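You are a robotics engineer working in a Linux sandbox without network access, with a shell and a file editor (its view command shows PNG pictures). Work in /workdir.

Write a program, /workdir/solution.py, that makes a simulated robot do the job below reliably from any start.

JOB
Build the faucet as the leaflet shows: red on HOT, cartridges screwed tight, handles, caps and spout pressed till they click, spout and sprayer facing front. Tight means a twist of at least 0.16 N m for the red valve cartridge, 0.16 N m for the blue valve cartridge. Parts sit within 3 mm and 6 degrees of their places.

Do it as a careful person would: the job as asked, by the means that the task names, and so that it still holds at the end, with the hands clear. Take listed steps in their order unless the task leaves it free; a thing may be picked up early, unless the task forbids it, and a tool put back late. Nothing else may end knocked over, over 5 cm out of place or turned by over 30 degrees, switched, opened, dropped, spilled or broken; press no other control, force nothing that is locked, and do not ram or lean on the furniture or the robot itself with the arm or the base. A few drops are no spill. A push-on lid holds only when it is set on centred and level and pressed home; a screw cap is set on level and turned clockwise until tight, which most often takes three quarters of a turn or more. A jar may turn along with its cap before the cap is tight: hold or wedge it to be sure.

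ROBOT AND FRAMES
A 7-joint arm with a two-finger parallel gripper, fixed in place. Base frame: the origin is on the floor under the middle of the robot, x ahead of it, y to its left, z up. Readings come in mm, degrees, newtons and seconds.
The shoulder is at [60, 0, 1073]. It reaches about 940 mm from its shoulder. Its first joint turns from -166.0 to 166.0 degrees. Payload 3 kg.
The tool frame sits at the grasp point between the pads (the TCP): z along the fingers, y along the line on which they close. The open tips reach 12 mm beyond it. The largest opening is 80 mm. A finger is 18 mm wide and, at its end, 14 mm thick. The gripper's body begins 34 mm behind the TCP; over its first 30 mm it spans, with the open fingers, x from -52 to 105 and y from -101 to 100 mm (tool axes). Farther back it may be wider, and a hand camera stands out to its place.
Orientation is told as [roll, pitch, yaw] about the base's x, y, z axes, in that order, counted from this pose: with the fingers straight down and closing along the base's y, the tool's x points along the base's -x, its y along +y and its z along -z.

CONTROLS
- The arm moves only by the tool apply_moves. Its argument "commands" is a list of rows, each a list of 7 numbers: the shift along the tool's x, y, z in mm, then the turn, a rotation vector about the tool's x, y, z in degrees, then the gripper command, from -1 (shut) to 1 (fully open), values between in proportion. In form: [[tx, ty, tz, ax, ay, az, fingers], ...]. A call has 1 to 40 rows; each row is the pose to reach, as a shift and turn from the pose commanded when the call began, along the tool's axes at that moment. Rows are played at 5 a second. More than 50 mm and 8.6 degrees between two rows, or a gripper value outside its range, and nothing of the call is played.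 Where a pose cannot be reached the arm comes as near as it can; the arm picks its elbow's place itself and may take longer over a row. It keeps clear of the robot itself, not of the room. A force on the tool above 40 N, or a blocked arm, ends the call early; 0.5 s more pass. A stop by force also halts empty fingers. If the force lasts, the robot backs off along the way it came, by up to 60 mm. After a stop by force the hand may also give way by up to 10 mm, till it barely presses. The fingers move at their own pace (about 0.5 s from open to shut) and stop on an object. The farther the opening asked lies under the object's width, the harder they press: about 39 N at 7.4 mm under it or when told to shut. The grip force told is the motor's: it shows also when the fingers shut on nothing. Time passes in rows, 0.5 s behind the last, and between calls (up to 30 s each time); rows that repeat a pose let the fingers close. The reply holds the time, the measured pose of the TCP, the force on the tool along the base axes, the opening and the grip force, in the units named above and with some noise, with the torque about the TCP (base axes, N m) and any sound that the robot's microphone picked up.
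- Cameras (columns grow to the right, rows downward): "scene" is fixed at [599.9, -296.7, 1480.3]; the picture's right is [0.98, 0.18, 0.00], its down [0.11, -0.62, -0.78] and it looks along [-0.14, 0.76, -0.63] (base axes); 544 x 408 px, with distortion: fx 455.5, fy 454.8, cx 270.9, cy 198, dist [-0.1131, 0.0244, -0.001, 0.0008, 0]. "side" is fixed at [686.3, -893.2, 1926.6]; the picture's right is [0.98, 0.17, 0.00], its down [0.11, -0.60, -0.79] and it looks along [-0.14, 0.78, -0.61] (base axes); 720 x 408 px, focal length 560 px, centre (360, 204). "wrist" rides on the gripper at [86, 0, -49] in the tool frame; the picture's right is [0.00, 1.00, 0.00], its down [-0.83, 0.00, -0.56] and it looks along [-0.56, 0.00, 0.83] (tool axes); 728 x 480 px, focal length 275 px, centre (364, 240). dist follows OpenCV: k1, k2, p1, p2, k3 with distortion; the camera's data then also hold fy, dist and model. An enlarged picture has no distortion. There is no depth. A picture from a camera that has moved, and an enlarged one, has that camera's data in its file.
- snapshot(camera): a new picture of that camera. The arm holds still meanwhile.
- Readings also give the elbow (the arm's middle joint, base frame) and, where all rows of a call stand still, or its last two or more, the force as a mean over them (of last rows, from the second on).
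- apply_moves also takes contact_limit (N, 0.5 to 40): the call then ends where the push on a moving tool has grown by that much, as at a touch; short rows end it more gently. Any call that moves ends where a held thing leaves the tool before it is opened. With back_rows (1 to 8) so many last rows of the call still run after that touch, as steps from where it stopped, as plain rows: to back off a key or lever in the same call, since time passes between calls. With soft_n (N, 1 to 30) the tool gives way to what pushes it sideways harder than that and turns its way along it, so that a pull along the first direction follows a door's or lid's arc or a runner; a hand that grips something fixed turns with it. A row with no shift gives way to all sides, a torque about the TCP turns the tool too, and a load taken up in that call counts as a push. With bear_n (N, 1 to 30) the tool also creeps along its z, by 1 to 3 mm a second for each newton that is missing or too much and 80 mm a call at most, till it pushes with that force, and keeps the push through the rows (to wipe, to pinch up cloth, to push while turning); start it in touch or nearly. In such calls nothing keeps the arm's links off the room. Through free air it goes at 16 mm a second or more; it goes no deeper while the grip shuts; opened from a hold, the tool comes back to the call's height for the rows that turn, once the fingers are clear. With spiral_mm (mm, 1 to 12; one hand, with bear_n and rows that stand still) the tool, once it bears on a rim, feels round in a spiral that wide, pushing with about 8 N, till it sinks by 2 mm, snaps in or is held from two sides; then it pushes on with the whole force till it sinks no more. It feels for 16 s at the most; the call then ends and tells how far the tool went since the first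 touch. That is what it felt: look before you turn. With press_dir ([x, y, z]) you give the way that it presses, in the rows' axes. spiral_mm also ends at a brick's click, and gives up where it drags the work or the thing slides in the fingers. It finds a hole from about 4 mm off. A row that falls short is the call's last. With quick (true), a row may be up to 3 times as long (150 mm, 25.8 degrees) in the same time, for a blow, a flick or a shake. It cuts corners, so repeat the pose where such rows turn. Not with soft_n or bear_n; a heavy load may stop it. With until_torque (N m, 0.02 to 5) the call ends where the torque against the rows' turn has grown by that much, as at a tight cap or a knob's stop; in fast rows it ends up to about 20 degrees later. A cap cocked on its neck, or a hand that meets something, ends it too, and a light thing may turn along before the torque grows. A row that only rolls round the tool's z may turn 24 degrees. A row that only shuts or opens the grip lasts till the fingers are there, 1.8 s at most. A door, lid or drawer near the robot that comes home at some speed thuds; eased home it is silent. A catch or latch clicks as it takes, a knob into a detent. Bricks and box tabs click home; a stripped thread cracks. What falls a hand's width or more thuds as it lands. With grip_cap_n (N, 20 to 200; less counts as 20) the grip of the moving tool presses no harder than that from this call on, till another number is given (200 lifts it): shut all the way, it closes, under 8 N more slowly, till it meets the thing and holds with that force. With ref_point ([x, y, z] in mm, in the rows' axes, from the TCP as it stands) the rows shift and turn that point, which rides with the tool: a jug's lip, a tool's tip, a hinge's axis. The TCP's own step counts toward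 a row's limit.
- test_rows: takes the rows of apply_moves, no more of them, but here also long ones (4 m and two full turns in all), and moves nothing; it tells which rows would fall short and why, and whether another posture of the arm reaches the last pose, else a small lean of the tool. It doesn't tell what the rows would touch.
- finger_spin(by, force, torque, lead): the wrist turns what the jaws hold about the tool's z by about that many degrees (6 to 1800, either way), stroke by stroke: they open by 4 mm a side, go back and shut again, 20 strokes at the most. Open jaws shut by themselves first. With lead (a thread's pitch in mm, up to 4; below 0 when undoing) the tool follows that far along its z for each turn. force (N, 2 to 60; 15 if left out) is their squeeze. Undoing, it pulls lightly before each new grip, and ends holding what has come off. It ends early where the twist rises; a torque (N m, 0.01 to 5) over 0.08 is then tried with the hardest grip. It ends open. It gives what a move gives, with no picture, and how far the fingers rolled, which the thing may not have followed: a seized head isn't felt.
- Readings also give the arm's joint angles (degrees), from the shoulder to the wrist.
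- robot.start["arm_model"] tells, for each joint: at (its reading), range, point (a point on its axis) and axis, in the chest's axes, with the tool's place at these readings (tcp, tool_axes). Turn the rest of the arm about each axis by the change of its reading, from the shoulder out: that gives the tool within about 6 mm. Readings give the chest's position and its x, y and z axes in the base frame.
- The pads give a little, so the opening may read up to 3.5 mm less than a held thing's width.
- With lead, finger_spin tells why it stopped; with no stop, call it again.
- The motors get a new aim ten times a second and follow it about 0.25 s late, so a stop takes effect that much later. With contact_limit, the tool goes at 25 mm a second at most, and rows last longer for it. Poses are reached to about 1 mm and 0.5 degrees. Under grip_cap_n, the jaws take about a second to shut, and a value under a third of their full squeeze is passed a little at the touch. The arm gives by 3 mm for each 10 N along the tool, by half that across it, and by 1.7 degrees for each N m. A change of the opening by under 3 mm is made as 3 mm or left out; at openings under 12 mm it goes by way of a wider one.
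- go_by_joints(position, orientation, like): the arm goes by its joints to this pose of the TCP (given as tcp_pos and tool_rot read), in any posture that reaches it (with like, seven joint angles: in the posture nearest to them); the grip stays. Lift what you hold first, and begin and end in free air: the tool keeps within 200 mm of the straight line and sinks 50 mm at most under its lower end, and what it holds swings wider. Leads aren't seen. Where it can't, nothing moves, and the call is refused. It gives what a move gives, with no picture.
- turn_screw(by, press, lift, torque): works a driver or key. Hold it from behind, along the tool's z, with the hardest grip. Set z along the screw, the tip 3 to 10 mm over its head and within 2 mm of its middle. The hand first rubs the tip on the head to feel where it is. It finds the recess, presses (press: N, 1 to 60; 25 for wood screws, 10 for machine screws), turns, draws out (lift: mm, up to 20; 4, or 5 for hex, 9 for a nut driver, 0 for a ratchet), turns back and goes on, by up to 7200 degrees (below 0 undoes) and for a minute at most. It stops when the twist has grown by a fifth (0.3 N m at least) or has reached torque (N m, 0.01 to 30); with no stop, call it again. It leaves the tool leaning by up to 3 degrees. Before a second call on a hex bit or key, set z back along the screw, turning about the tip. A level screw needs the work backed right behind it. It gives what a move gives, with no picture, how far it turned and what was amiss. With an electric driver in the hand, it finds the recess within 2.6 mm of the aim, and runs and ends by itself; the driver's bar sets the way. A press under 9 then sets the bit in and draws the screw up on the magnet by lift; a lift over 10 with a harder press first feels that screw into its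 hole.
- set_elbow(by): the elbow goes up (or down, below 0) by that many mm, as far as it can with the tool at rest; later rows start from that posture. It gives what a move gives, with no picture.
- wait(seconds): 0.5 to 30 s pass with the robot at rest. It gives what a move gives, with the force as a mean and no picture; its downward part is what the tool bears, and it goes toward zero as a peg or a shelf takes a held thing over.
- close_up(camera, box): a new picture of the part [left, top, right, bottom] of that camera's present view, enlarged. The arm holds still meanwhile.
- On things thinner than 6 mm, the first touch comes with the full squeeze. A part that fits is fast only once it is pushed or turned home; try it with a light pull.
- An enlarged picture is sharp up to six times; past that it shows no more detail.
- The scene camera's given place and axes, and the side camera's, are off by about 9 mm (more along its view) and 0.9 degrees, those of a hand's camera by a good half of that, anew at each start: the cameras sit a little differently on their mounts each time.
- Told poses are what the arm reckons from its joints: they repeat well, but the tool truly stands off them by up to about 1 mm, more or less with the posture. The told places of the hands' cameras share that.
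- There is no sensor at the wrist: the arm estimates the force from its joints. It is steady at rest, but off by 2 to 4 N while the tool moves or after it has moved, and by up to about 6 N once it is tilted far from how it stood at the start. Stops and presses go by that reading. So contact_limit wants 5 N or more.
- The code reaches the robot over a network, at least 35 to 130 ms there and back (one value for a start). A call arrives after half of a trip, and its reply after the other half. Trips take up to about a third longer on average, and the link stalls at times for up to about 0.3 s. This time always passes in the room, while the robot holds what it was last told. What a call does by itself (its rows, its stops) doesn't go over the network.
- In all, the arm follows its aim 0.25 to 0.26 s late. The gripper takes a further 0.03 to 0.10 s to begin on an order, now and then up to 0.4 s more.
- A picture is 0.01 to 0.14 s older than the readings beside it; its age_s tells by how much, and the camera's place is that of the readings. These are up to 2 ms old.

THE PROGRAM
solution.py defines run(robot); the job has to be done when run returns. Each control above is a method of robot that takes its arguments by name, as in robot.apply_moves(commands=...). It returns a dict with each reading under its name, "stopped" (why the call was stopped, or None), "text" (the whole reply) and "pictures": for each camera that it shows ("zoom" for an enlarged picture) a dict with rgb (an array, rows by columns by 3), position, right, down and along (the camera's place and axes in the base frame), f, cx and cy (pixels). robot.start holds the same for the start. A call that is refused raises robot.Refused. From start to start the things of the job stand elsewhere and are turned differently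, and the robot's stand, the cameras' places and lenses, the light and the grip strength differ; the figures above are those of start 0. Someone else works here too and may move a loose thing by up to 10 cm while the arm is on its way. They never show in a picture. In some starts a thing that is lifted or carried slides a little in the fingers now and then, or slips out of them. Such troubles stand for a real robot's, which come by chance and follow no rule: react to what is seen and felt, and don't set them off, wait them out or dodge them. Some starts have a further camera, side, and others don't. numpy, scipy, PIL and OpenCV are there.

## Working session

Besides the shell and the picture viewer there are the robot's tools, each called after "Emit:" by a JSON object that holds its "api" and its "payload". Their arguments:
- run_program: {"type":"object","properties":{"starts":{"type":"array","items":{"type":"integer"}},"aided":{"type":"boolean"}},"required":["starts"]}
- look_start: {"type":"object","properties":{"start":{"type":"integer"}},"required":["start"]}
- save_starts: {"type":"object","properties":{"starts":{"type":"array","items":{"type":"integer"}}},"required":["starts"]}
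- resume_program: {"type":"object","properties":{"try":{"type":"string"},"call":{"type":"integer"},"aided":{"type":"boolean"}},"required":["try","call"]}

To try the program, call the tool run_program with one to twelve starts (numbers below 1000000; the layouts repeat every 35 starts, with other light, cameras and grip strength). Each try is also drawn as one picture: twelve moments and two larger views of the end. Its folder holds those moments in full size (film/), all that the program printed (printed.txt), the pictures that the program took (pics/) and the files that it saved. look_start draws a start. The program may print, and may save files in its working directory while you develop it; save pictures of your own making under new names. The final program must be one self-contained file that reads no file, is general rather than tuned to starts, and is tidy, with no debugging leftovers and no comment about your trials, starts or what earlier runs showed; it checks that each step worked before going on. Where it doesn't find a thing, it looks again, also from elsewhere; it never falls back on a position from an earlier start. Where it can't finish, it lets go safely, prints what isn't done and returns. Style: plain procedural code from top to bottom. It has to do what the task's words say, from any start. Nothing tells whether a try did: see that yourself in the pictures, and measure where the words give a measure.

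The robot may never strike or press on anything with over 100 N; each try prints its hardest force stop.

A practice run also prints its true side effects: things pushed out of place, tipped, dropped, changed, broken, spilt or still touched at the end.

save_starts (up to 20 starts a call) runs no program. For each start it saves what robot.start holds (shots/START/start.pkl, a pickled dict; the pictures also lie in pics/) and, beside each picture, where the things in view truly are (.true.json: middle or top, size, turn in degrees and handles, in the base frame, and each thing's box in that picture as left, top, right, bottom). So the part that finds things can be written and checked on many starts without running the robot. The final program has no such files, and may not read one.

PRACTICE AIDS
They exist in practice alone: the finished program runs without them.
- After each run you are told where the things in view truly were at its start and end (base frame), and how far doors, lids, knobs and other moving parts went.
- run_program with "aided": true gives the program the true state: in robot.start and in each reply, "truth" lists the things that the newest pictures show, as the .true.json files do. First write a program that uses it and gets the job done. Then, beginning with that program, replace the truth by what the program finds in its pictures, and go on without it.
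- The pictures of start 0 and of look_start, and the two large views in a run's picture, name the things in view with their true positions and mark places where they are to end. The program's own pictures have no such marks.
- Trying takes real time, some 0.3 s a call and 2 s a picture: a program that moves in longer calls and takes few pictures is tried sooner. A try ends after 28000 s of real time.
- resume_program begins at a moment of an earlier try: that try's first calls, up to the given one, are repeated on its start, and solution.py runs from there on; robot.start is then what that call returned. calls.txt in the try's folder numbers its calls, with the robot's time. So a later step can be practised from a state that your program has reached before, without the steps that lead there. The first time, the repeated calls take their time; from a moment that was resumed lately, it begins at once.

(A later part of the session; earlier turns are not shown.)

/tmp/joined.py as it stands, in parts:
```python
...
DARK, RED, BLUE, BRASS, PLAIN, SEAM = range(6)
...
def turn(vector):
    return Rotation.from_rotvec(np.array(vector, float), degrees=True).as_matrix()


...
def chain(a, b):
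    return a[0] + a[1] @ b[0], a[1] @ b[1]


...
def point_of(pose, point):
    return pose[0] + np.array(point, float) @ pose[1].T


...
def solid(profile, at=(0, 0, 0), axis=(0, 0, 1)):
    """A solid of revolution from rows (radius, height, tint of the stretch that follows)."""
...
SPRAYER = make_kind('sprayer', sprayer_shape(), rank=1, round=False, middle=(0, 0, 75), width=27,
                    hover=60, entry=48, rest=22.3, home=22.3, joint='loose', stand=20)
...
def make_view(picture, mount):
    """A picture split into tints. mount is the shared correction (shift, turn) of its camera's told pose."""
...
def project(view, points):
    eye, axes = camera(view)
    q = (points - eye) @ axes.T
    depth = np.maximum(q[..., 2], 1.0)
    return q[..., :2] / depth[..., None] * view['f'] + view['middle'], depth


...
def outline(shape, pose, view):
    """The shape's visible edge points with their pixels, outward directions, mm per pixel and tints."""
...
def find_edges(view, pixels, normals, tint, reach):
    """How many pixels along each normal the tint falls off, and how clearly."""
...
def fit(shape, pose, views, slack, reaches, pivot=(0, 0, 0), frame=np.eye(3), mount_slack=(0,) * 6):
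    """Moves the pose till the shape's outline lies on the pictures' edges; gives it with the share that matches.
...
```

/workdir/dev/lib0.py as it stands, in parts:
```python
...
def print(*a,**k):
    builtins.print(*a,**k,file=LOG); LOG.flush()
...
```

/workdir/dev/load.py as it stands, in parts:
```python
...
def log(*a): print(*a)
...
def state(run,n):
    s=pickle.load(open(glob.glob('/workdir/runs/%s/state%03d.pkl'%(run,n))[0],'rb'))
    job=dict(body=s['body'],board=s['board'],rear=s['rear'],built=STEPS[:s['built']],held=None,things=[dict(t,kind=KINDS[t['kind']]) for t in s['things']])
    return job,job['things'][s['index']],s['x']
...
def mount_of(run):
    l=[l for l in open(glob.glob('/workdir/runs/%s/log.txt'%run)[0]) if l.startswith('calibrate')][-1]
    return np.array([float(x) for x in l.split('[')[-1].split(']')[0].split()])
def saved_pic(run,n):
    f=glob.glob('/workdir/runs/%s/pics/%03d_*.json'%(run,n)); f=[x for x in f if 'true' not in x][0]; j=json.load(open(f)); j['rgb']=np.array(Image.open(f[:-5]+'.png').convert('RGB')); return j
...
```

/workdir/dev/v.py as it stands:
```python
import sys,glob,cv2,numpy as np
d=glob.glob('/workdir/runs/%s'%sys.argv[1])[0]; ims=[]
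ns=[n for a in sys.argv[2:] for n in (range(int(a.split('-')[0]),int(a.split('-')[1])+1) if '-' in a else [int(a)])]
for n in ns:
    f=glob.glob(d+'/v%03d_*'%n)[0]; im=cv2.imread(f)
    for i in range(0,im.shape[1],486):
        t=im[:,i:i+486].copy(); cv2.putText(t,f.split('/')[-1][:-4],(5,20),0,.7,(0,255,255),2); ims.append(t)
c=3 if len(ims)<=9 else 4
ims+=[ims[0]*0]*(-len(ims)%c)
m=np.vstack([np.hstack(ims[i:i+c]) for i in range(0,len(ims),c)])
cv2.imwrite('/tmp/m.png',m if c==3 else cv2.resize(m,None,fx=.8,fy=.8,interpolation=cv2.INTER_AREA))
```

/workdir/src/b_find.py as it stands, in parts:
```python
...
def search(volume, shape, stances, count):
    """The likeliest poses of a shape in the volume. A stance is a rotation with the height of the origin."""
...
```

```bash
cd /workdir && cat > dev/spr.py <<'E'
from load import *
def zooms(run):
    calls=[int(l.split()[0]) for l in open('/workdir/runs/%s/calls.txt'%run) if 'close_up' in l]
    pics=sorted(int(os.path.basename(f).split('_')[0]) for f in glob.glob('/workdir/runs/%s/pics/*_zoom.png'%run))
    assert len(calls)==len(pics),(len(calls),len(pics))
    times=[float(l.split()[1]) for l in open('/workdir/runs/%s/calls.txt'%run) if 'close_up' in l]
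    return np.array(times),pics
def inspects(run,name):
    times,pics=zooms(run); L=open('/workdir/runs/%s/log.txt'%run).read().split('\n'); t=0; out=[]
    states={int(os.path.basename(f)[5:8]):f for f in glob.glob('/workdir/runs/%s/state*.pkl'%run)}
    for l in L:
        m=re.search(r' t ([\d.]+) ',l)
        if m and l.strip().startswith('.'): t=float(m.group(1))
        if '_inspect.jpg '+name+' score' in l:
            n=int(l.split()[0][1:4])
            if n in states:
                k=np.searchsorted(times,t-0.01); job,thing,x=state(run,n)
                out.append((run,n,thing['pose'],[make_view(saved_pic(run,p),mount_of(run)) for p in pics[k-1:k+1]]))
    return out
E
cat > /tmp/t2.py <<'E'
import sys; sys.path.insert(0,'dev')
from spr import *
I=inspects('025_start7','sprayer')+inspects('025_start8','sprayer')
print([(r,n) for r,n,_,_ in I])
ims=[]
for r,n,pose,views in I:
    if (r,n) in (('025_start7',136),('025_start8',142),('025_start7',122)):
        for v in views:
            px=project(v,point_of(pose,SPRAYER['skin']))[0]; c=(px.min(0)+px.max(0))/2; h=(px.max(0)-px.min(0)).max()/2+12
            s=640/(2*h); M=np.array([[s,0,320-s*(c[0]-.5)],[0,s,320-s*(c[1]-.5)]])
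            im=cv2.warpAffine((255*(v['rgb']/255)**0.55).astype(np.uint8),M,(640,640),flags=cv2.INTER_CUBIC)
            for u in outline(SPRAYER['shape'],pose,v)[1]: cv2.circle(im,tuple(np.round((u-c)*s+320).astype(int)),1,(255,0,0),-1)
            ims.append(im)
cv2.imwrite('/tmp/m.png',np.vstack([np.hstack(ims[0::2]),np.hstack(ims[1::2])])[...,::-1])
E
rm -f /tmp/m.png; python3 /tmp/t2.py
```

```text
[('025_start7', 122), ('025_start7', 126), ('025_start7', 130), ('025_start7', 136), ('025_start7', 139), ('025_start7', 145), ('025_start7', 146), ('025_start8', 130), ('025_start8', 134), ('025_start8', 142), ('025_start8', 152), ('025_start8', 153), ('025_start8', 154)]
```

View /tmp/m.png

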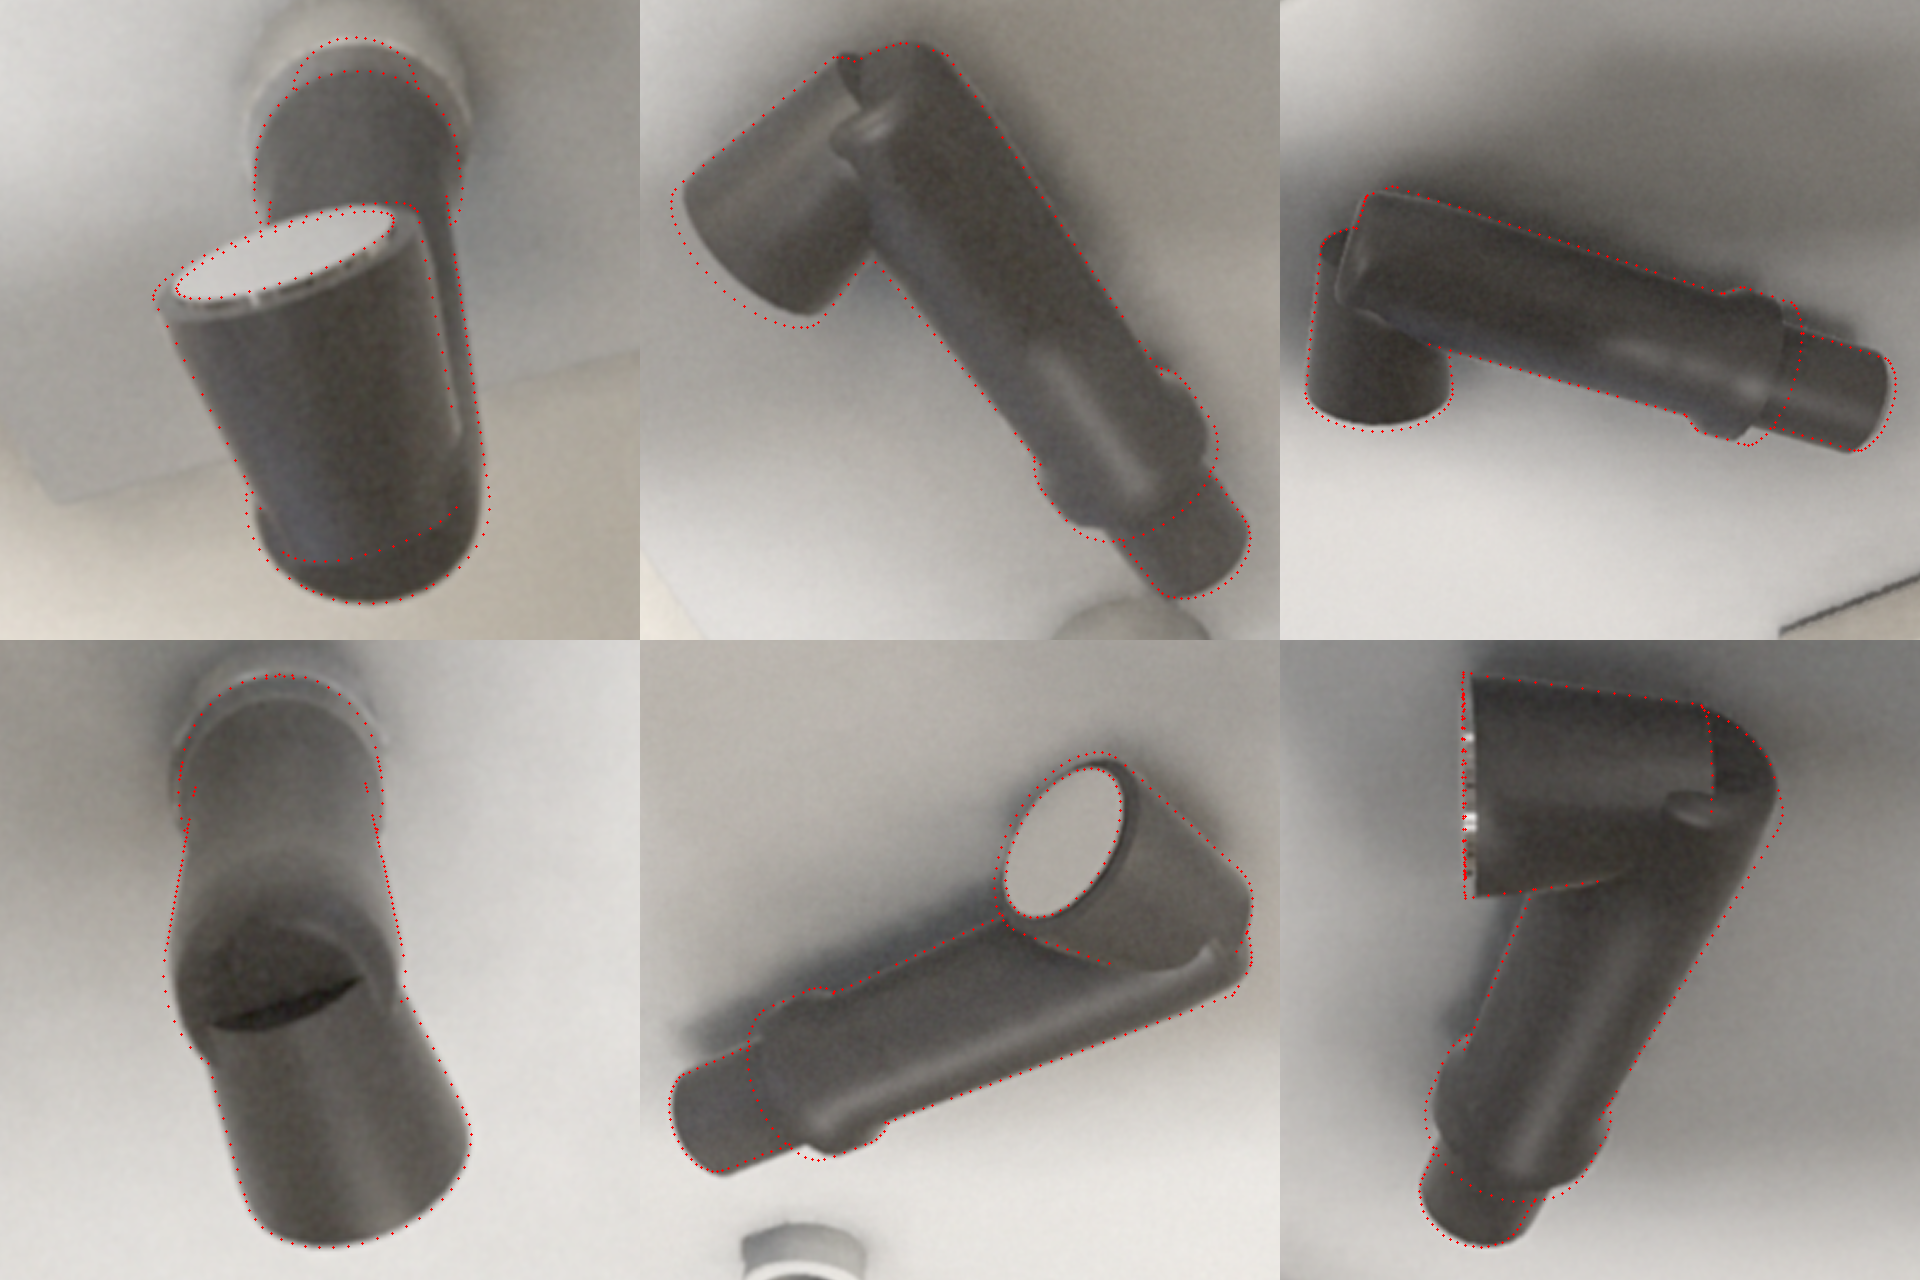

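```bash
cd /workdir && cat > /tmp/t3.py <<'E'
import sys; sys.path.insert(0,'dev')
from spr import *
from scipy.spatial import cKDTree
I=inspects('025_start7','sprayer')+inspects('025_start8','sprayer')
I=[i for i in I if (i[0][-1],i[1]) in (('7',136),('7',139),('7',145),('7',146),('8',134),('8',142),('7',130))]
for r in ('024_start20','024_start27','024_start29','024_start33'): I+=inspects(r,'sprayer')
I=[list(i) for i in I]
names='r0 z1 r1 z2 r2 z3 r3 z4 r4 z5 hb he hl hy hz ha ch'.split()
p=np.array([9.8,25.5,14.6,32.4,12.2,35.6,12.8,104.5,11,107.5,10.7,14.5,29.7,1.5,102.6,15.8,0.6])
def shape(p):
    r0,z1,r1,z2,r2,z3,r3,z4,r4,z5,hb,he,hl,hy,hz,ha,ch=p
    return [solid([(0,0,DARK),(r0-1,0,DARK),(r0,1,DARK),(r0,z1,DARK),(r1,z1,DARK),(r1,z2,DARK),(r2,z3,DARK),(r3,z4,DARK),(r4,z5,DARK),(0,z5,DARK)]),
            solid([(0,0,DARK),(hb,0,DARK),(he,hl,PLAIN),(12,hl,PLAIN),(12,hl+ch,PLAIN),(0,hl+ch,PLAIN)],(0,hy,hz),(0,-np.cos(np.radians(ha)),-np.sin(np.radians(ha))))]
def res(sh,pose,v,T):
    _,px,nr,mm,_=outline(sh,pose,v); d,k=cKDTree(px).query(T)
    return ((T-px[k])*nr[k]).sum(1)*mm[k]
for it in range(7):
    H=np.eye(len(p))*0.5; g=np.zeros(len(p)); sc=[]
    S=shape(p); Sd=[shape(p+0.2*e) for e in np.eye(len(p))]
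    for i in I:
        i[2],s=fit(S,i[2],i[3],(3,3,3,3,3,3),(3,2,1.5),(0,0,75)); sc.append(s)
        J=[];R=[];W=[]
        for v in i[3]:
            _,px,nr,mm,t=outline(S,i[2],v); sh,tr=find_edges(v,px,nr,t,2/np.median(mm)); T=(px+nr*sh[:,None])[tr>.8]
            r=res(S,i[2],v,T)
            cols=[(res(x,i[2],v,T)-r)/0.2 for x in Sd]+[(res(S,chain(i[2],(0.2*e[:3],turn(0.2*e[3:]))),v,T)-r)/0.2 for e in np.eye(6)]
            j=np.array(cols).T; J.append(j); R.append(r); W.append((abs(j).max(1)<2.5)/(1+(r/0.6)**2)**2)
        J=np.vstack(J);R=np.concatenate(R);W=np.concatenate(W); A=(J.T*W)@J; b=(J.T*W)@R; n=len(p)
        K=A[:n,n:]@np.linalg.inv(A[n:,n:]+1e-3*np.eye(6)); H+=A[:n,:n]-K@A[n:,:n]; g+=b[:n]-K@b[n:]
    p=p-np.linalg.solve(H,g); print(np.round(sc,2)); print(dict(zip(names,p.round(1).tolist())))
print(dict(zip(names,(0.4*np.sqrt(np.diag(np.linalg.inv(H)))).round(2).tolist())))
for i in I: print(i[0],i[1],i[2][0].round(1),i[2][1][:,2].round(2))
E
python3 /tmp/t3.py
```

```text
[0.57 0.69 0.69 0.68 0.71 0.65 0.7  0.63 0.71 0.69 0.64]
{'r0': 10.0, 'z1': 25.4, 'r1': 14.6, 'z2': 32.2, 'r2': 12.3, 'z3': 35.2, 'r3': 12.8, 'z4': 104.0, 'r4': 10.9, 'z5': 107.2, 'hb': 10.7, 'he': 14.4, 'hl': 30.0, 'hy': 1.9, 'hz': 102.4, 'ha': 15.8, 'ch': 0.6}
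[0.59 0.74 0.74 0.73 0.75 0.68 0.73 0.65 0.72 0.71 0.61]
{'r0': 10.2, 'z1': 25.3, 'r1': 14.6, 'z2': 31.9, 'r2': 12.4, 'z3': 35.1, 'r3': 12.8, 'z4': 103.6, 'r4': 10.8, 'z5': 107.0, 'hb': 10.6, 'he': 14.3, 'hl': 30.0, 'hy': 2.0, 'hz': 102.2, 'ha': 15.9, 'ch': 0.6}
[0.6  0.75 0.77 0.73 0.76 0.69 0.76 0.64 0.73 0.71 0.63]
{'r0': 10.3, 'z1': 25.4, 'r1': 14.6, 'z2': 31.7, 'r2': 12.4, 'z3': 35.1, 'r3': 12.8, 'z4': 103.3, 'r4': 10.7, 'z5': 107.0, 'hb': 10.6, 'he': 14.3, 'hl': 30.1, 'hy': 2.1, 'hz': 102.1, 'ha': 15.9, 'ch': 0.6}
[0.63 0.78 0.81 0.74 0.78 0.7  0.78 0.65 0.74 0.71 0.64]
{'r0': 10.3, 'z1': 25.4, 'r1': 14.7, 'z2': 31.3, 'r2': 12.4, 'z3': 35.1, 'r3': 12.8, 'z4': 103.0, 'r4': 10.7, 'z5': 106.9, 'hb': 10.6, 'he': 14.3, 'hl': 30.2, 'hy': 2.2, 'hz': 102.0, 'ha': 15.9, 'ch': 0.6}
[0.64 0.78 0.83 0.76 0.78 0.73 0.79 0.64 0.74 0.7  0.63]
{'r0': 10.4, 'z1': 25.5, 'r1': 14.7, 'z2': 31.1, 'r2': 12.4, 'z3': 35.0, 'r3': 12.8, 'z4': 102.8, 'r4': 10.6, 'z5': 106.8, 'hb': 10.6, 'he': 14.3, 'hl': 30.3, 'hy': 2.3, 'hz': 101.9, 'ha': 15.9, 'ch': 0.6}
[0.65 0.79 0.83 0.76 0.79 0.73 0.83 0.65 0.74 0.7  0.64]
{'r0': 10.4, 'z1': 25.6, 'r1': 14.7, 'z2': 30.9, 'r2': 12.4, 'z3': 34.6, 'r3': 12.9, 'z4': 102.7, 'r4': 10.7, 'z5': 106.7, 'hb': 10.6, 'he': 14.3, 'hl': 30.3, 'hy': 2.3, 'hz': 101.8, 'ha': 15.8, 'ch': 0.6}
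[0.66 0.79 0.83 0.77 0.79 0.76 0.83 0.66 0.73 0.7  0.64]
{'r0': 10.4, 'z1': 25.6, 'r1': 14.7, 'z2': 30.8, 'r2': 12.3, 'z3': 34.6, 'r3': 12.9, 'z4': 102.5, 'r4': 10.7, 'z5': 106.6, 'hb': 10.6, 'he': 14.3, 'hl': 30.3, 'hy': 2.3, 'hz': 101.7, 'ha': 15.8, 'ch': 0.6}
{'r0': 0.02, 'z1': 0.08, 'r1': 0.03, 'z2': 0.14, 'r2': 0.02, 'z3': 0.19, 'r3': 0.04, 'z4': 0.15, 'r4': 0.08, 'z5': 0.07, 'hb': 0.07, 'he': 0.03, 'hl': 0.09, 'hy': 0.08, 'hz': 0.08, 'ha': 0.16, 'ch': 0.57}
025_start7 130 [484.9 495.5 760.3] [0.79 0.26 0.55]
025_start7 136 [707.7 363.8 768. ] [-0.54 -0.84 -0.03]
025_start7 139 [707.6 372.7 768. ] [-0.59 -0.81 -0.03]
025_start7 145 [535.9 489.8 767.7] [ 0.68 -0.73 -0.03]
025_start7 146 [535.9 489.8 767.9] [ 0.68 -0.73 -0.03]
025_start8 134 [ 731.7 -324.8  768. ] [-0.97  0.23 -0.02]
025_start8 142 [ 597.7 -223.3  767.6] [-0.73 -0.68 -0.03]
024_start20 98 [ 623.7 -476.9  752.8] [0. 0. 1.]
024_start27 93 [ 674.6 -457.2  753.1] [ 0. -0.  1.]
024_start29 97 [656.7 265.3 753.2] [0. 0. 1.]
024_start33 96 [824.8 310.  752.4] [-0.  0.  1.]
```

```bash
cd /workdir && cat > /tmp/t4.py <<'E'
import glob,re,numpy as np
for d in sorted(glob.glob('runs/02[1-5]_start*')):
    J=[]
    for l in open(d+'/log.txt'):
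        m=re.search(r' j \[([^\]]*)\] \[([^\]]*)\]',l)
        if m: J.append([int(x) for x in (m.group(1)+' '+m.group(2)).split()])
    J=np.array(J)
    if abs(J[:,2]).max()>60: print(d[5:],'j1',J[:,0].min(),J[:,0].max(),'j2 min',J[:,1].min(),'j3',J[:,2].min(),J[:,2].max(),'share>60 %.2f'%(abs(J[:,2])>60).mean(),'twist err',np.percentile(abs(J[:,4]-J[:,7]),[50,95,100]).round(), open(d+'/log.txt').read().count('fell short'))
E
python3 /tmp/t4.py; grep -n -E "^      \." runs/025_start1/log.txt | sed -n '1,135p' | awk '{print}' | sed -E 's/F \[[^]]*\]//; s/ +/ /g' | cut -c1-125 | sed -n '28,100p'
```

```text
023_start27 j1 -58 32 j2 min -34 j3 -35 70 share>60 0.00 twist err [  4.  41. 127.] 0
023_start29 j1 1 95 j2 min -34 j3 -63 59 share>60 0.00 twist err [  4.  41. 217.] 0
024_start27 j1 -59 32 j2 min -34 j3 -35 70 share>60 0.00 twist err [  8.  41. 126.] 0
024_start29 j1 -3 101 j2 min -33 j3 -37 66 share>60 0.00 twist err [ 14.  47. 110.] 0
025_start1 j1 -164 15 j2 min -76 j3 -46 146 share>60 0.07 twist err [  9. 141. 156.] 1
025_start8 j1 -146 46 j2 min -44 j3 -29 153 share>60 0.03 twist err [ 12. 144. 218.] 0
025_start9 j1 -164 15 j2 min -73 j3 -38 143 share>60 0.02 twist err [  5.  37. 185.] 2
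61: . apply 20 t 99.5 [631.3, -222.6, 816.3] w 39.4 j [-27 34 6 111 -8 37 -26] [ 2 37 -30] 
63: . apply 2 t 100.6 [630.1, -221.9, 800.7] w 39.4 j [-29 35 8 111 -9 36 -26] [ 1 36 -31] 
64: . apply 8 {'contact_limit': 9} t 102.7 [629.2, -222.4, 772.2] w 39.4 j [-28 39 7 110 -10 33 -25] [ 2 33 -30] 
66: . apply 2 t 104.0 [629.2, -222.7, 772.3] w 26.5 j [-28 39 7 110 -10 34 -25] [ 3 33 -30] 
67: . apply 7 t 106.0 [628.4, -221.9, 821.4] w 26.5 j [-28 33 8 112 -9 38 -26] [ 2 38 -30] 
71: . apply 24 t 111.8 [256.9, -486.7, 900.6] w 26.5 j [-46 12 -23 133 18 36 54] [-10 35 60] 
72: . apply 11 t 114.6 [151.5, -562.9, 800.4] w 26.5 j [-59 32 -22 120 38 35 69] [-18 30 83] 
74: . set_e 0 {'by': 150} t 115.7 [151.3, -562.7, 800.9] w 26.5 j [-70 30 -11 121 28 32 76] [-18 30 83] ['out of reach, appro
75: . apply 24 {'contact_limit': 6} t 120.7 [151.6, -562.3, 771.2] w 26.5 j [-71 34 -10 120 30 29 74] [-20 27 81] stopped in 
76: . apply 2 t 121.9 [151.6, -562.3, 771.2] w 38.6 j [-71 34 -10 120 30 29 74] [-20 27 81] 
77: . apply 5 t 123.5 [144.6, -562.9, 815.9] w 38.6 j [-70 28 -12 121 27 34 76] [-17 32 83] 
78: . apply 2 t 124.6 [144.4, -563.0, 815.9] w 80.0 j [-69 28 -13 121 27 34 76] [-16 32 83] 
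79: . apply 22 t 129.7 [150.4, -558.2, 847.6] w 80.0 j [-82 23 1 124 -1 33 -29] [ 0 33 -30] 
80: . apply 21 t 134.6 [155.6, -562.6, 848.0] w 80.0 j [-66 24 -14 123 11 34 83] [ 0 33 90] 
84: . apply 2 t 136.3 [155.7, -562.3, 848.0] w 39.4 j [-66 24 -14 123 11 34 83] [ 0 33 90] 
85: . apply 23 t 141.5 [137.6, -559.2, 848.0] w 39.4 j [-110 25 25 125 17 32 -76] [-33 36 -86] 
86: . apply 7 t 143.4 [134.5, -557.0, 811.6] w 39.4 j [-117 32 30 124 17 28 -105] [ -43 35 -121] 
88: . set_e 0 {'by': 150} t 144.5 [134.4, -556.8, 811.8] w 39.4 j [-110 30 24 124 24 30 -110] [ -43 35 -121] ['out of reach, 
90: . apply 2 t 145.5 [139.4, -558.7, 798.0] w 39.4 j [-108 32 23 123 23 28 -110] [ -43 34 -121] 
91: . apply 8 {'contact_limit': 9} t 147.7 [151.8, -558.2, 769.8] w 39.4 j [-107 36 23 122 23 25 -110] [ -46 32 -123] 
93: . apply 2 t 149.0 [151.7, -558.2, 769.9] w 26.1 j [-107 36 23 122 23 25 -110] [ -46 32 -123] 
94: . apply 7 t 150.9 [150.7, -557.7, 821.0] w 26.1 j [-108 29 23 124 24 30 -108] [ -41 35 -118] 
98: . apply 40 t 153.3 [150.4, -558.0, 986.3] w 0.0 j [-108 9 23 122 25 50 -102] [ -29 51 -105] stopped in row 6: the held th
100: . apply 2 t 154.5 [150.4, -558.1, 986.0] w 12.1 j [-108 9 23 122 25 50 -102] [ -29 52 -105] 
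101: . apply 5 t 156.1 [150.7, -557.5, 1046.1] w 12.1 j [-108 4 22 119 25 58 -100] [ -27 59 -101] 
102: . apply 2 t 157.4 [150.6, -557.6, 1046.2] w 80.0 j [-108 4 22 119 25 58 -100] [ -27 59 -101] 
103: . apply 16 t 161.2 [251.3, -407.7, 1089.7] w 80.0 j [-107 -23 39 134 16 64 -12] [ 0 63 0] 
105: . set_e 0 {'by': 150} t 162.3 [251.2, -407.9, 1089.7] w 80.0 j [-97 -20 30 135 11 64 -9] [ 0 63 0] ['out of reach, appro
106: . apply 9 t 164.8 [438.0, -243.4, 1089.7] w 80.0 j [-78 -24 41 134 17 65 -14] [ 0 63 0] 
108: . set_e 0 {'by': 150} t 165.8 [437.8, -243.5, 1089.6] w 80.0 j [-70 -22 35 134 13 64 -11] [ 0 63 0] ['out of reach, appr
109: . apply 11 t 168.7 [510.5, -6.8, 1090.2] w 80.0 j [-50 -26 45 134 19 66 -16] [ 0 63 0] 
111: . set_e 0 {'by': 150} t 170.3 [510.4, -7.2, 1090.1] w 80.0 j [-17 -18 15 135 5 63 -4] [ 0 63 0] ['out of reach, approach
112: . apply 8 t 172.5 [523.4, -188.7, 1060.6] w 80.0 j [-27 -7 5 129 1 59 0] [ 0 59 0] 
113: . apply 8 t 174.8 [430.2, -336.5, 1058.6] w 80.0 j [-36 -7 -6 129 0 58 0] [ 0 58 0] 
114: . apply 7 t 176.9 [293.6, -442.7, 1061.2] w 80.0 j [-46 -8 -16 128 -3 59 2] [ 0 59 0] 
141: . apply 15 t 194.9 [150.8, -556.0, 846.2] w 80.0 j [-60 24 -20 124 15 33 -10] [ 0 32 0] 
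142: . apply 17 t 199.0 [126.3, -562.5, 843.4] w 80.0 j [ -88 24 3 122 23 37 -114] [ -25 38 -115] 
146: . apply 2 t 200.9 [126.3, -562.5, 843.5] w 39.4 j [ -88 24 3 122 23 37 -114] [ -25 38 -115] 
147: . apply 6 t 202.8 [133.1, -557.6, 811.4] w 39.4 j [ -93 28 7 123 37 33 -118] [ -42 35 -120] 
149: . apply 2 t 203.8 [138.8, -558.3, 798.7] w 39.4 j [ -93 30 8 122 38 32 -118] [ -44 34 -121] 
150: . apply 8 {'contact_limit': 9} t 206.0 [150.3, -558.1, 771.2] w 39.4 j [ -92 34 9 121 39 29 -119] [ -47 32 -122] 
152: . apply 2 t 207.3 [150.2, -558.0, 771.0] w 26.1 j [ -92 34 9 121 39 29 -119] [ -47 32 -122] 
153: . apply 7 t 209.2 [150.5, -558.1, 819.9] w 26.1 j [ -91 27 7 123 37 33 -116] [ -42 35 -118] 
157: . apply 40 t 218.7 [549.5, -257.0, 1002.1] w 26.1 j [-114 -57 95 134 -22 31 -75] [ 79 71 -45] 
158: . apply 5 t 220.3 [552.3, -258.3, 855.3] w 26.1 j [-124 -69 113 130 -18 25 -64] [ 85 68 -31] 
160: . set_e 0 {'by': 150} t 222.2 [551.8, -258.7, 855.7] w 26.1 j [-159 -34 146 124 -72 54 -32] [ 84 69 -31] 
165: . apply 2 t 223.4 [552.8, -258.9, 841.5] w 26.1 j [-157 -38 144 124 -70 51 -32] [ 85 68 -30] 
170: . apply 2 t 224.5 [551.3, -258.1, 849.7] w 26.1 j [-154 -38 140 125 -68 49 -33] [ 84 68 -30] 
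171: . apply 2 t 225.5 [551.1, -258.7, 844.7] w 26.1 j [-151 -40 137 124 -66 47 -33] [ 84 68 -29] 
172: . apply 1 t 226.3 [551.1, -258.9, 842.6] w 26.1 j [-150 -41 136 124 -65 46 -34] [ 85 68 -29] 
173: . apply 1 t 227.0 [552.1, -258.8, 841.1] w 26.1 j [-148 -42 134 124 -64 45 -34] [ 85 68 -29] 
174: . apply 1 t 227.8 [551.3, -258.4, 839.8] w 26.1 j [-147 -43 133 125 -62 44 -35] [ 85 68 -29] 
175: . apply 1 t 228.6 [551.4, -258.2, 838.3] w 26.1 j [-146 -45 132 125 -61 42 -35] [ 85 68 -29] 
176: . apply 1 t 229.3 [551.0, -259.3, 836.3] w 26.1 j [-144 -46 130 125 -59 41 -36] [ 85 68 -29] 
177: . apply 1 t 230.1 [552.2, -259.1, 835.0] w 26.1 j [-145 -46 130 124 -59 41 -36] [ 85 68 -29] 
178: . apply 1 t 230.9 [550.9, -257.9, 833.9] w 26.1 j [-144 -46 130 125 -59 41 -36] [ 85 68 -28] 
179: . apply 1 t 231.6 [551.8, -258.5, 832.2] w 26.1 j [-145 -46 131 124 -59 41 -36] [ 85 68 -28] 
181: . apply 30 {'contact_limit': 6} t 234.6 [551.7, -258.3, 819.0] w 26.1 j [-145 -49 132 124 -58 40 -35] [ 85 68 -27] stopp
183: . apply 2 t 235.8 [551.5, -258.9, 819.2] w 39.0 j [-145 -49 131 124 -58 40 -35] [ 85 68 -27] 
184: . apply 5 t 237.3 [555.6, -217.3, 835.9] w 39.0 j [-140 -45 132 125 -55 45 -37] [ 80 70 -28] 
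186: . apply 26 t 243.3 [551.9, -265.2, 865.7] w 39.0 j [-152 -36 123 123 44 45 -29] [ 1 34 0] 
188: . set_e 0 {'by': 150} t 244.3 [551.8, -265.0, 865.6] w 39.0 j [-158 -31 130 124 36 41 -25] [ 1 34 0] ['out of reach, app
189: . apply 4 {'contact_limit': 9} t 246.0 [550.6, -264.5, 838.1] w 39.0 j [-156 -37 129 123 45 42 -30] [ 0 31 0] 
190: . apply 2 {'contact_limit': 9} t 246.9 [551.5, -264.9, 832.5] w 39.0 j [-155 -40 127 122 49 43 -32] [ 0 31 0] 
191: . apply 1 {'contact_limit': 9} t 247.7 [551.2, -264.9, 830.5] w 39.0 j [-154 -41 126 122 50 44 -33] [ 0 31 0] 
192: . apply 4 {'contact_limit': 9} t 249.1 [551.7, -264.4, 819.8] w 39.0 j [-152 -44 125 121 55 45 -35] [ 0 29 0] 
193: . finge 0 {'by': 1200, 'force': 15, 'torque': 0.25, 'lead': 2} t 310.1 [550.8, -263.6, 816.1] w 41.3 j [-140 -66 108 119
194: . finge 0 {'by': 1200, 'force': 15, 'torque': 0.25, 'lead': 2} t 331.1 [551.2, -263.5, 815.7] w 41.3 j [-149 -49 121 120
195: . finge 0 {'by': 1200, 'force': 15, 'torque': 0.25, 'lead': 2} t 342.6 [551.1, -263.5, 815.7] w 41.3 j [-149 -50 120 120
196: . apply 5 t 344.2 [550.6, -263.4, 860.0] w 41.3 j [-144 -46 114 122 56 52 -90] [ 0 34 -54] 
199: . apply 2 t 345.5 [550.6, -263.6, 860.8] w 80.0 j [-144 -46 114 122 56 52 -90] [ 0 34 -54] 
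200: . apply 23 t 349.4 [373.4, -469.6, 895.6] w 80.0 j [-164 -76 93 118 79 81 -38] [ 0 39 6] ['out of reach, approached as f
202: . apply 6 t 351.2 [373.4, -469.7, 956.3] w 80.0 j [-163 -73 87 116 73 86 -37] [ 0 47 6] 
```

```bash
cd /workdir && grep -B7 -E "(spout|sprayer) slipped" runs/025_start8/log.txt runs/025_start7/log.txt runs/025_start10/log.txt -h | sed -E 's/ +/ /g; s/j \[[^]]*\] \[[^]]*\]//; s/the commanded pose.*//' | cut -c1-150; rm -f /tmp/m.png; python3 dev/v.py 025_start8 115-129
```

```text
 v113_confirm.jpg spout score 0.93 foot [770.1 297.5 752.9] tilt 3.1
 . apply 2 t 1236.8 [768.7, 251.3, 955.0] F [1.0, 1.7, 4.1] w 20.7  
 . apply 7 t 1238.8 [768.9, 251.6, 1006.1] F [0.8, 1.1, -0.7] w 20.7  
 hold moved [2.8 1. ]
 v114_hold.jpg spout score 0.89 foot [770.1 298.8 804.9] tilt 3.6
 placing cost 0.0 lean 1
 . apply 23 t 1242.7 [582.7, 69.2, 1063.2] F [1.2, 0.4, 2.2] w 0.0  stopped in row 15: the held thing left the tool; 
TROUBLE the spout slipped out of the fingers
--
 . apply 14 t 1304.8 [596.9, -136.5, 816.0] F [2.0, 2.2, 2.4] w 33.3  
 v116_confirm.jpg spout score 0.70 foot [688.1 33.9 805.2] tilt 101.5
 . apply 2 t 1305.9 [601.1, -130.3, 801.6] F [1.4, 1.8, 3.2] w 33.3  
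 . apply 8 {'contact_limit': 9} t 1308.0 [610.0, -120.5, 775.9] F [-0.5, 0.1, 2.5] w 33.3  
 v117_confirm.jpg spout score 0.74 foot [688.7 32.1 806.6] tilt 101.5
 . apply 2 t 1309.3 [609.9, -120.6, 776.2] F [-0.3, 0.1, 3.0] w 21.6  
 . apply 7 t 1310.7 [609.4, -120.9, 806.2] F [-0.1, 0.1, 2.0] w 0.0  stopped in row 5: the held thing left the tool; 
TROUBLE the spout slipped out of the fingers
--
 . apply 14 t 1372.0 [597.5, -136.0, 815.4] F [2.0, 2.0, 2.7] w 32.7  
 v119_confirm.jpg spout score 0.67 foot [687.4 34.7 804.5] tilt 101.3
 . apply 2 t 1373.1 [602.6, -130.2, 802.8] F [1.1, 2.2, 2.5] w 32.7  
 . apply 8 {'contact_limit': 9} t 1375.2 [610.2, -121.4, 774.2] F [-0.1, 0.8, 3.2] w 32.7  
 v120_confirm.jpg spout score 0.72 foot [687.8 33.3 805.8] tilt 101.3
 . apply 2 t 1376.5 [611.0, -120.5, 774.4] F [-1.1, 0.8, 2.8] w 21.6  
 . apply 7 t 1378.2 [610.9, -120.9, 814.8] F [1.2, 0.7, 1.3] w 0.0  stopped in row 6: the held thing left the tool; 
TROUBLE the spout slipped out of the fingers
--
 truth {'name': 'gray kit board', 'centre': [646.0, -53.0, 763.0], 'size': [840.0, 330.0, 46.0], 'yaw': -91.0, 'tilt': 0, 'foot_top_z': [740.0, 786.0]
 placing cost inf lean 80
TROUBLE the sprayer can't be put down as it is held
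 . apply 9 t 1896.0 [456.9, -211.1, 1089.5] F [1.3, 1.4, -0.1] w 23.7  
 . apply 10 t 1898.7 [510.4, 31.9, 1089.6] F [0.6, 1.3, 1.4] w 23.7  
 . apply 11 t 1901.5 [424.5, 264.2, 1090.4] F [0.9, 0.8, 1.3] w 23.7  
 . apply 12 t 1904.4 [679.8, 131.2, 1087.3] F [-0.6, 0.7, 2.4] w 0.0  stopped in row 12: the held thing left the tool; 
TROUBLE the sprayer slipped out of the fingers
--
TROUBLE the sprayer can't be put down as it is held
 . apply 12 t 1460.3 [418.7, 152.5, 1089.7] F [2.1, -0.5, -2.1] w 23.9  
 . apply 10 t 1463.0 [283.3, 320.1, 1089.5] F [1.2, -0.1, -1.4] w 23.9  
 . apply 10 t 1465.6 [80.4, 388.9, 1090.6] F [0.2, -0.3, -1.7] w 23.9  
 . apply 11 t 1468.5 [244.6, 624.3, 1061.2] F [0.6, 0.0, -0.9] w 23.9  
 . apply 10 t 1471.1 [447.5, 521.0, 1059.0] F [0.6, -0.1, -2.4] w 23.9  
 . apply 10 t 1474.0 [601.2, 357.2, 1060.3] F [0.9, -1.3, -1.4] w 0.0  stopped in row 10: the held thing left the tool; 
TROUBLE the sprayer slipped out of the fingers
--
 . apply 15 t 1526.4 [663.1, 300.0, 814.1] F [0.8, 0.3, -0.3] w 39.5  
 v137_confirm.jpg sprayer score 0.75 foot [709.3 365.5 767.7] tilt 92.4
 . apply 2 t 1527.5 [664.9, 302.1, 799.0] F [1.7, 0.7, -1.3] w 39.5  
 . apply 8 {'contact_limit': 9} t 1529.6 [672.6, 308.9, 770.9] F [1.1, -0.8, -0.5] w 39.5  
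 v138_confirm.jpg sprayer score 0.76 foot [709. 366. 767.7] tilt 92.0
 . apply 2 t 1530.9 [672.6, 308.8, 771.0] F [1.3, -0.9, -0.4] w 23.9  
 . apply 7 t 1532.7 [672.2, 308.6, 821.7] F [2.3, 0.5, -0.9] w 0.0  stopped in row 7: the held thing left the tool; 
TROUBLE the sprayer slipped out of the fingers
--
 aim 12.9 3.5 inf
 placing cost inf lean 79
TROUBLE the sprayer can't be put down as it is held
 . apply 6 t 1612.2 [413.2, 702.6, 951.8] F [2.0, 0.6, -0.1] w 23.9  
 . apply 6 t 1614.0 [402.0, 680.3, 1011.6] F [1.4, -0.7, 0.7] w 23.9  
 . apply 6 t 1615.8 [390.2, 658.5, 1071.6] F [2.4, 0.0, 0.2] w 23.9  
 . apply 28 t 1620.4 [433.4, 342.2, 1089.3] F [0.9, 0.6, -0.1] w 0.0  stopped in row 21: the held thing left the tool; 
TROUBLE the sprayer slipped out of the fingers
--
 . apply 21 t 1424.0 [730.7, 357.6, 894.8] F [-0.2, 0.2, 0.4] w 39.4  
 v138_confirm.jpg sprayer score 0.78 foot [731.1 357.5 751. ] tilt 0.2
 . apply 2 t 1425.0 [730.4, 356.7, 878.4] F [-0.2, -0.4, 1.0] w 39.4  
 . apply 8 {'contact_limit': 9} t 1427.2 [730.8, 357.4, 849.5] F [-1.2, -0.7, 1.0] w 39.4  
 v139_confirm.jpg sprayer score 0.74 foot [731.4 357.5 751.4] tilt 0.2
 . apply 2 t 1428.5 [730.7, 357.2, 849.3] F [-1.6, -0.3, 1.8] w 24.3  
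 . apply 7 t 1430.2 [730.2, 357.9, 899.4] F [0.3, 0.3, 1.0] w 0.0  stopped in row 7: the held thing left the tool; 
TROUBLE the sprayer slipped out of the fingers
```

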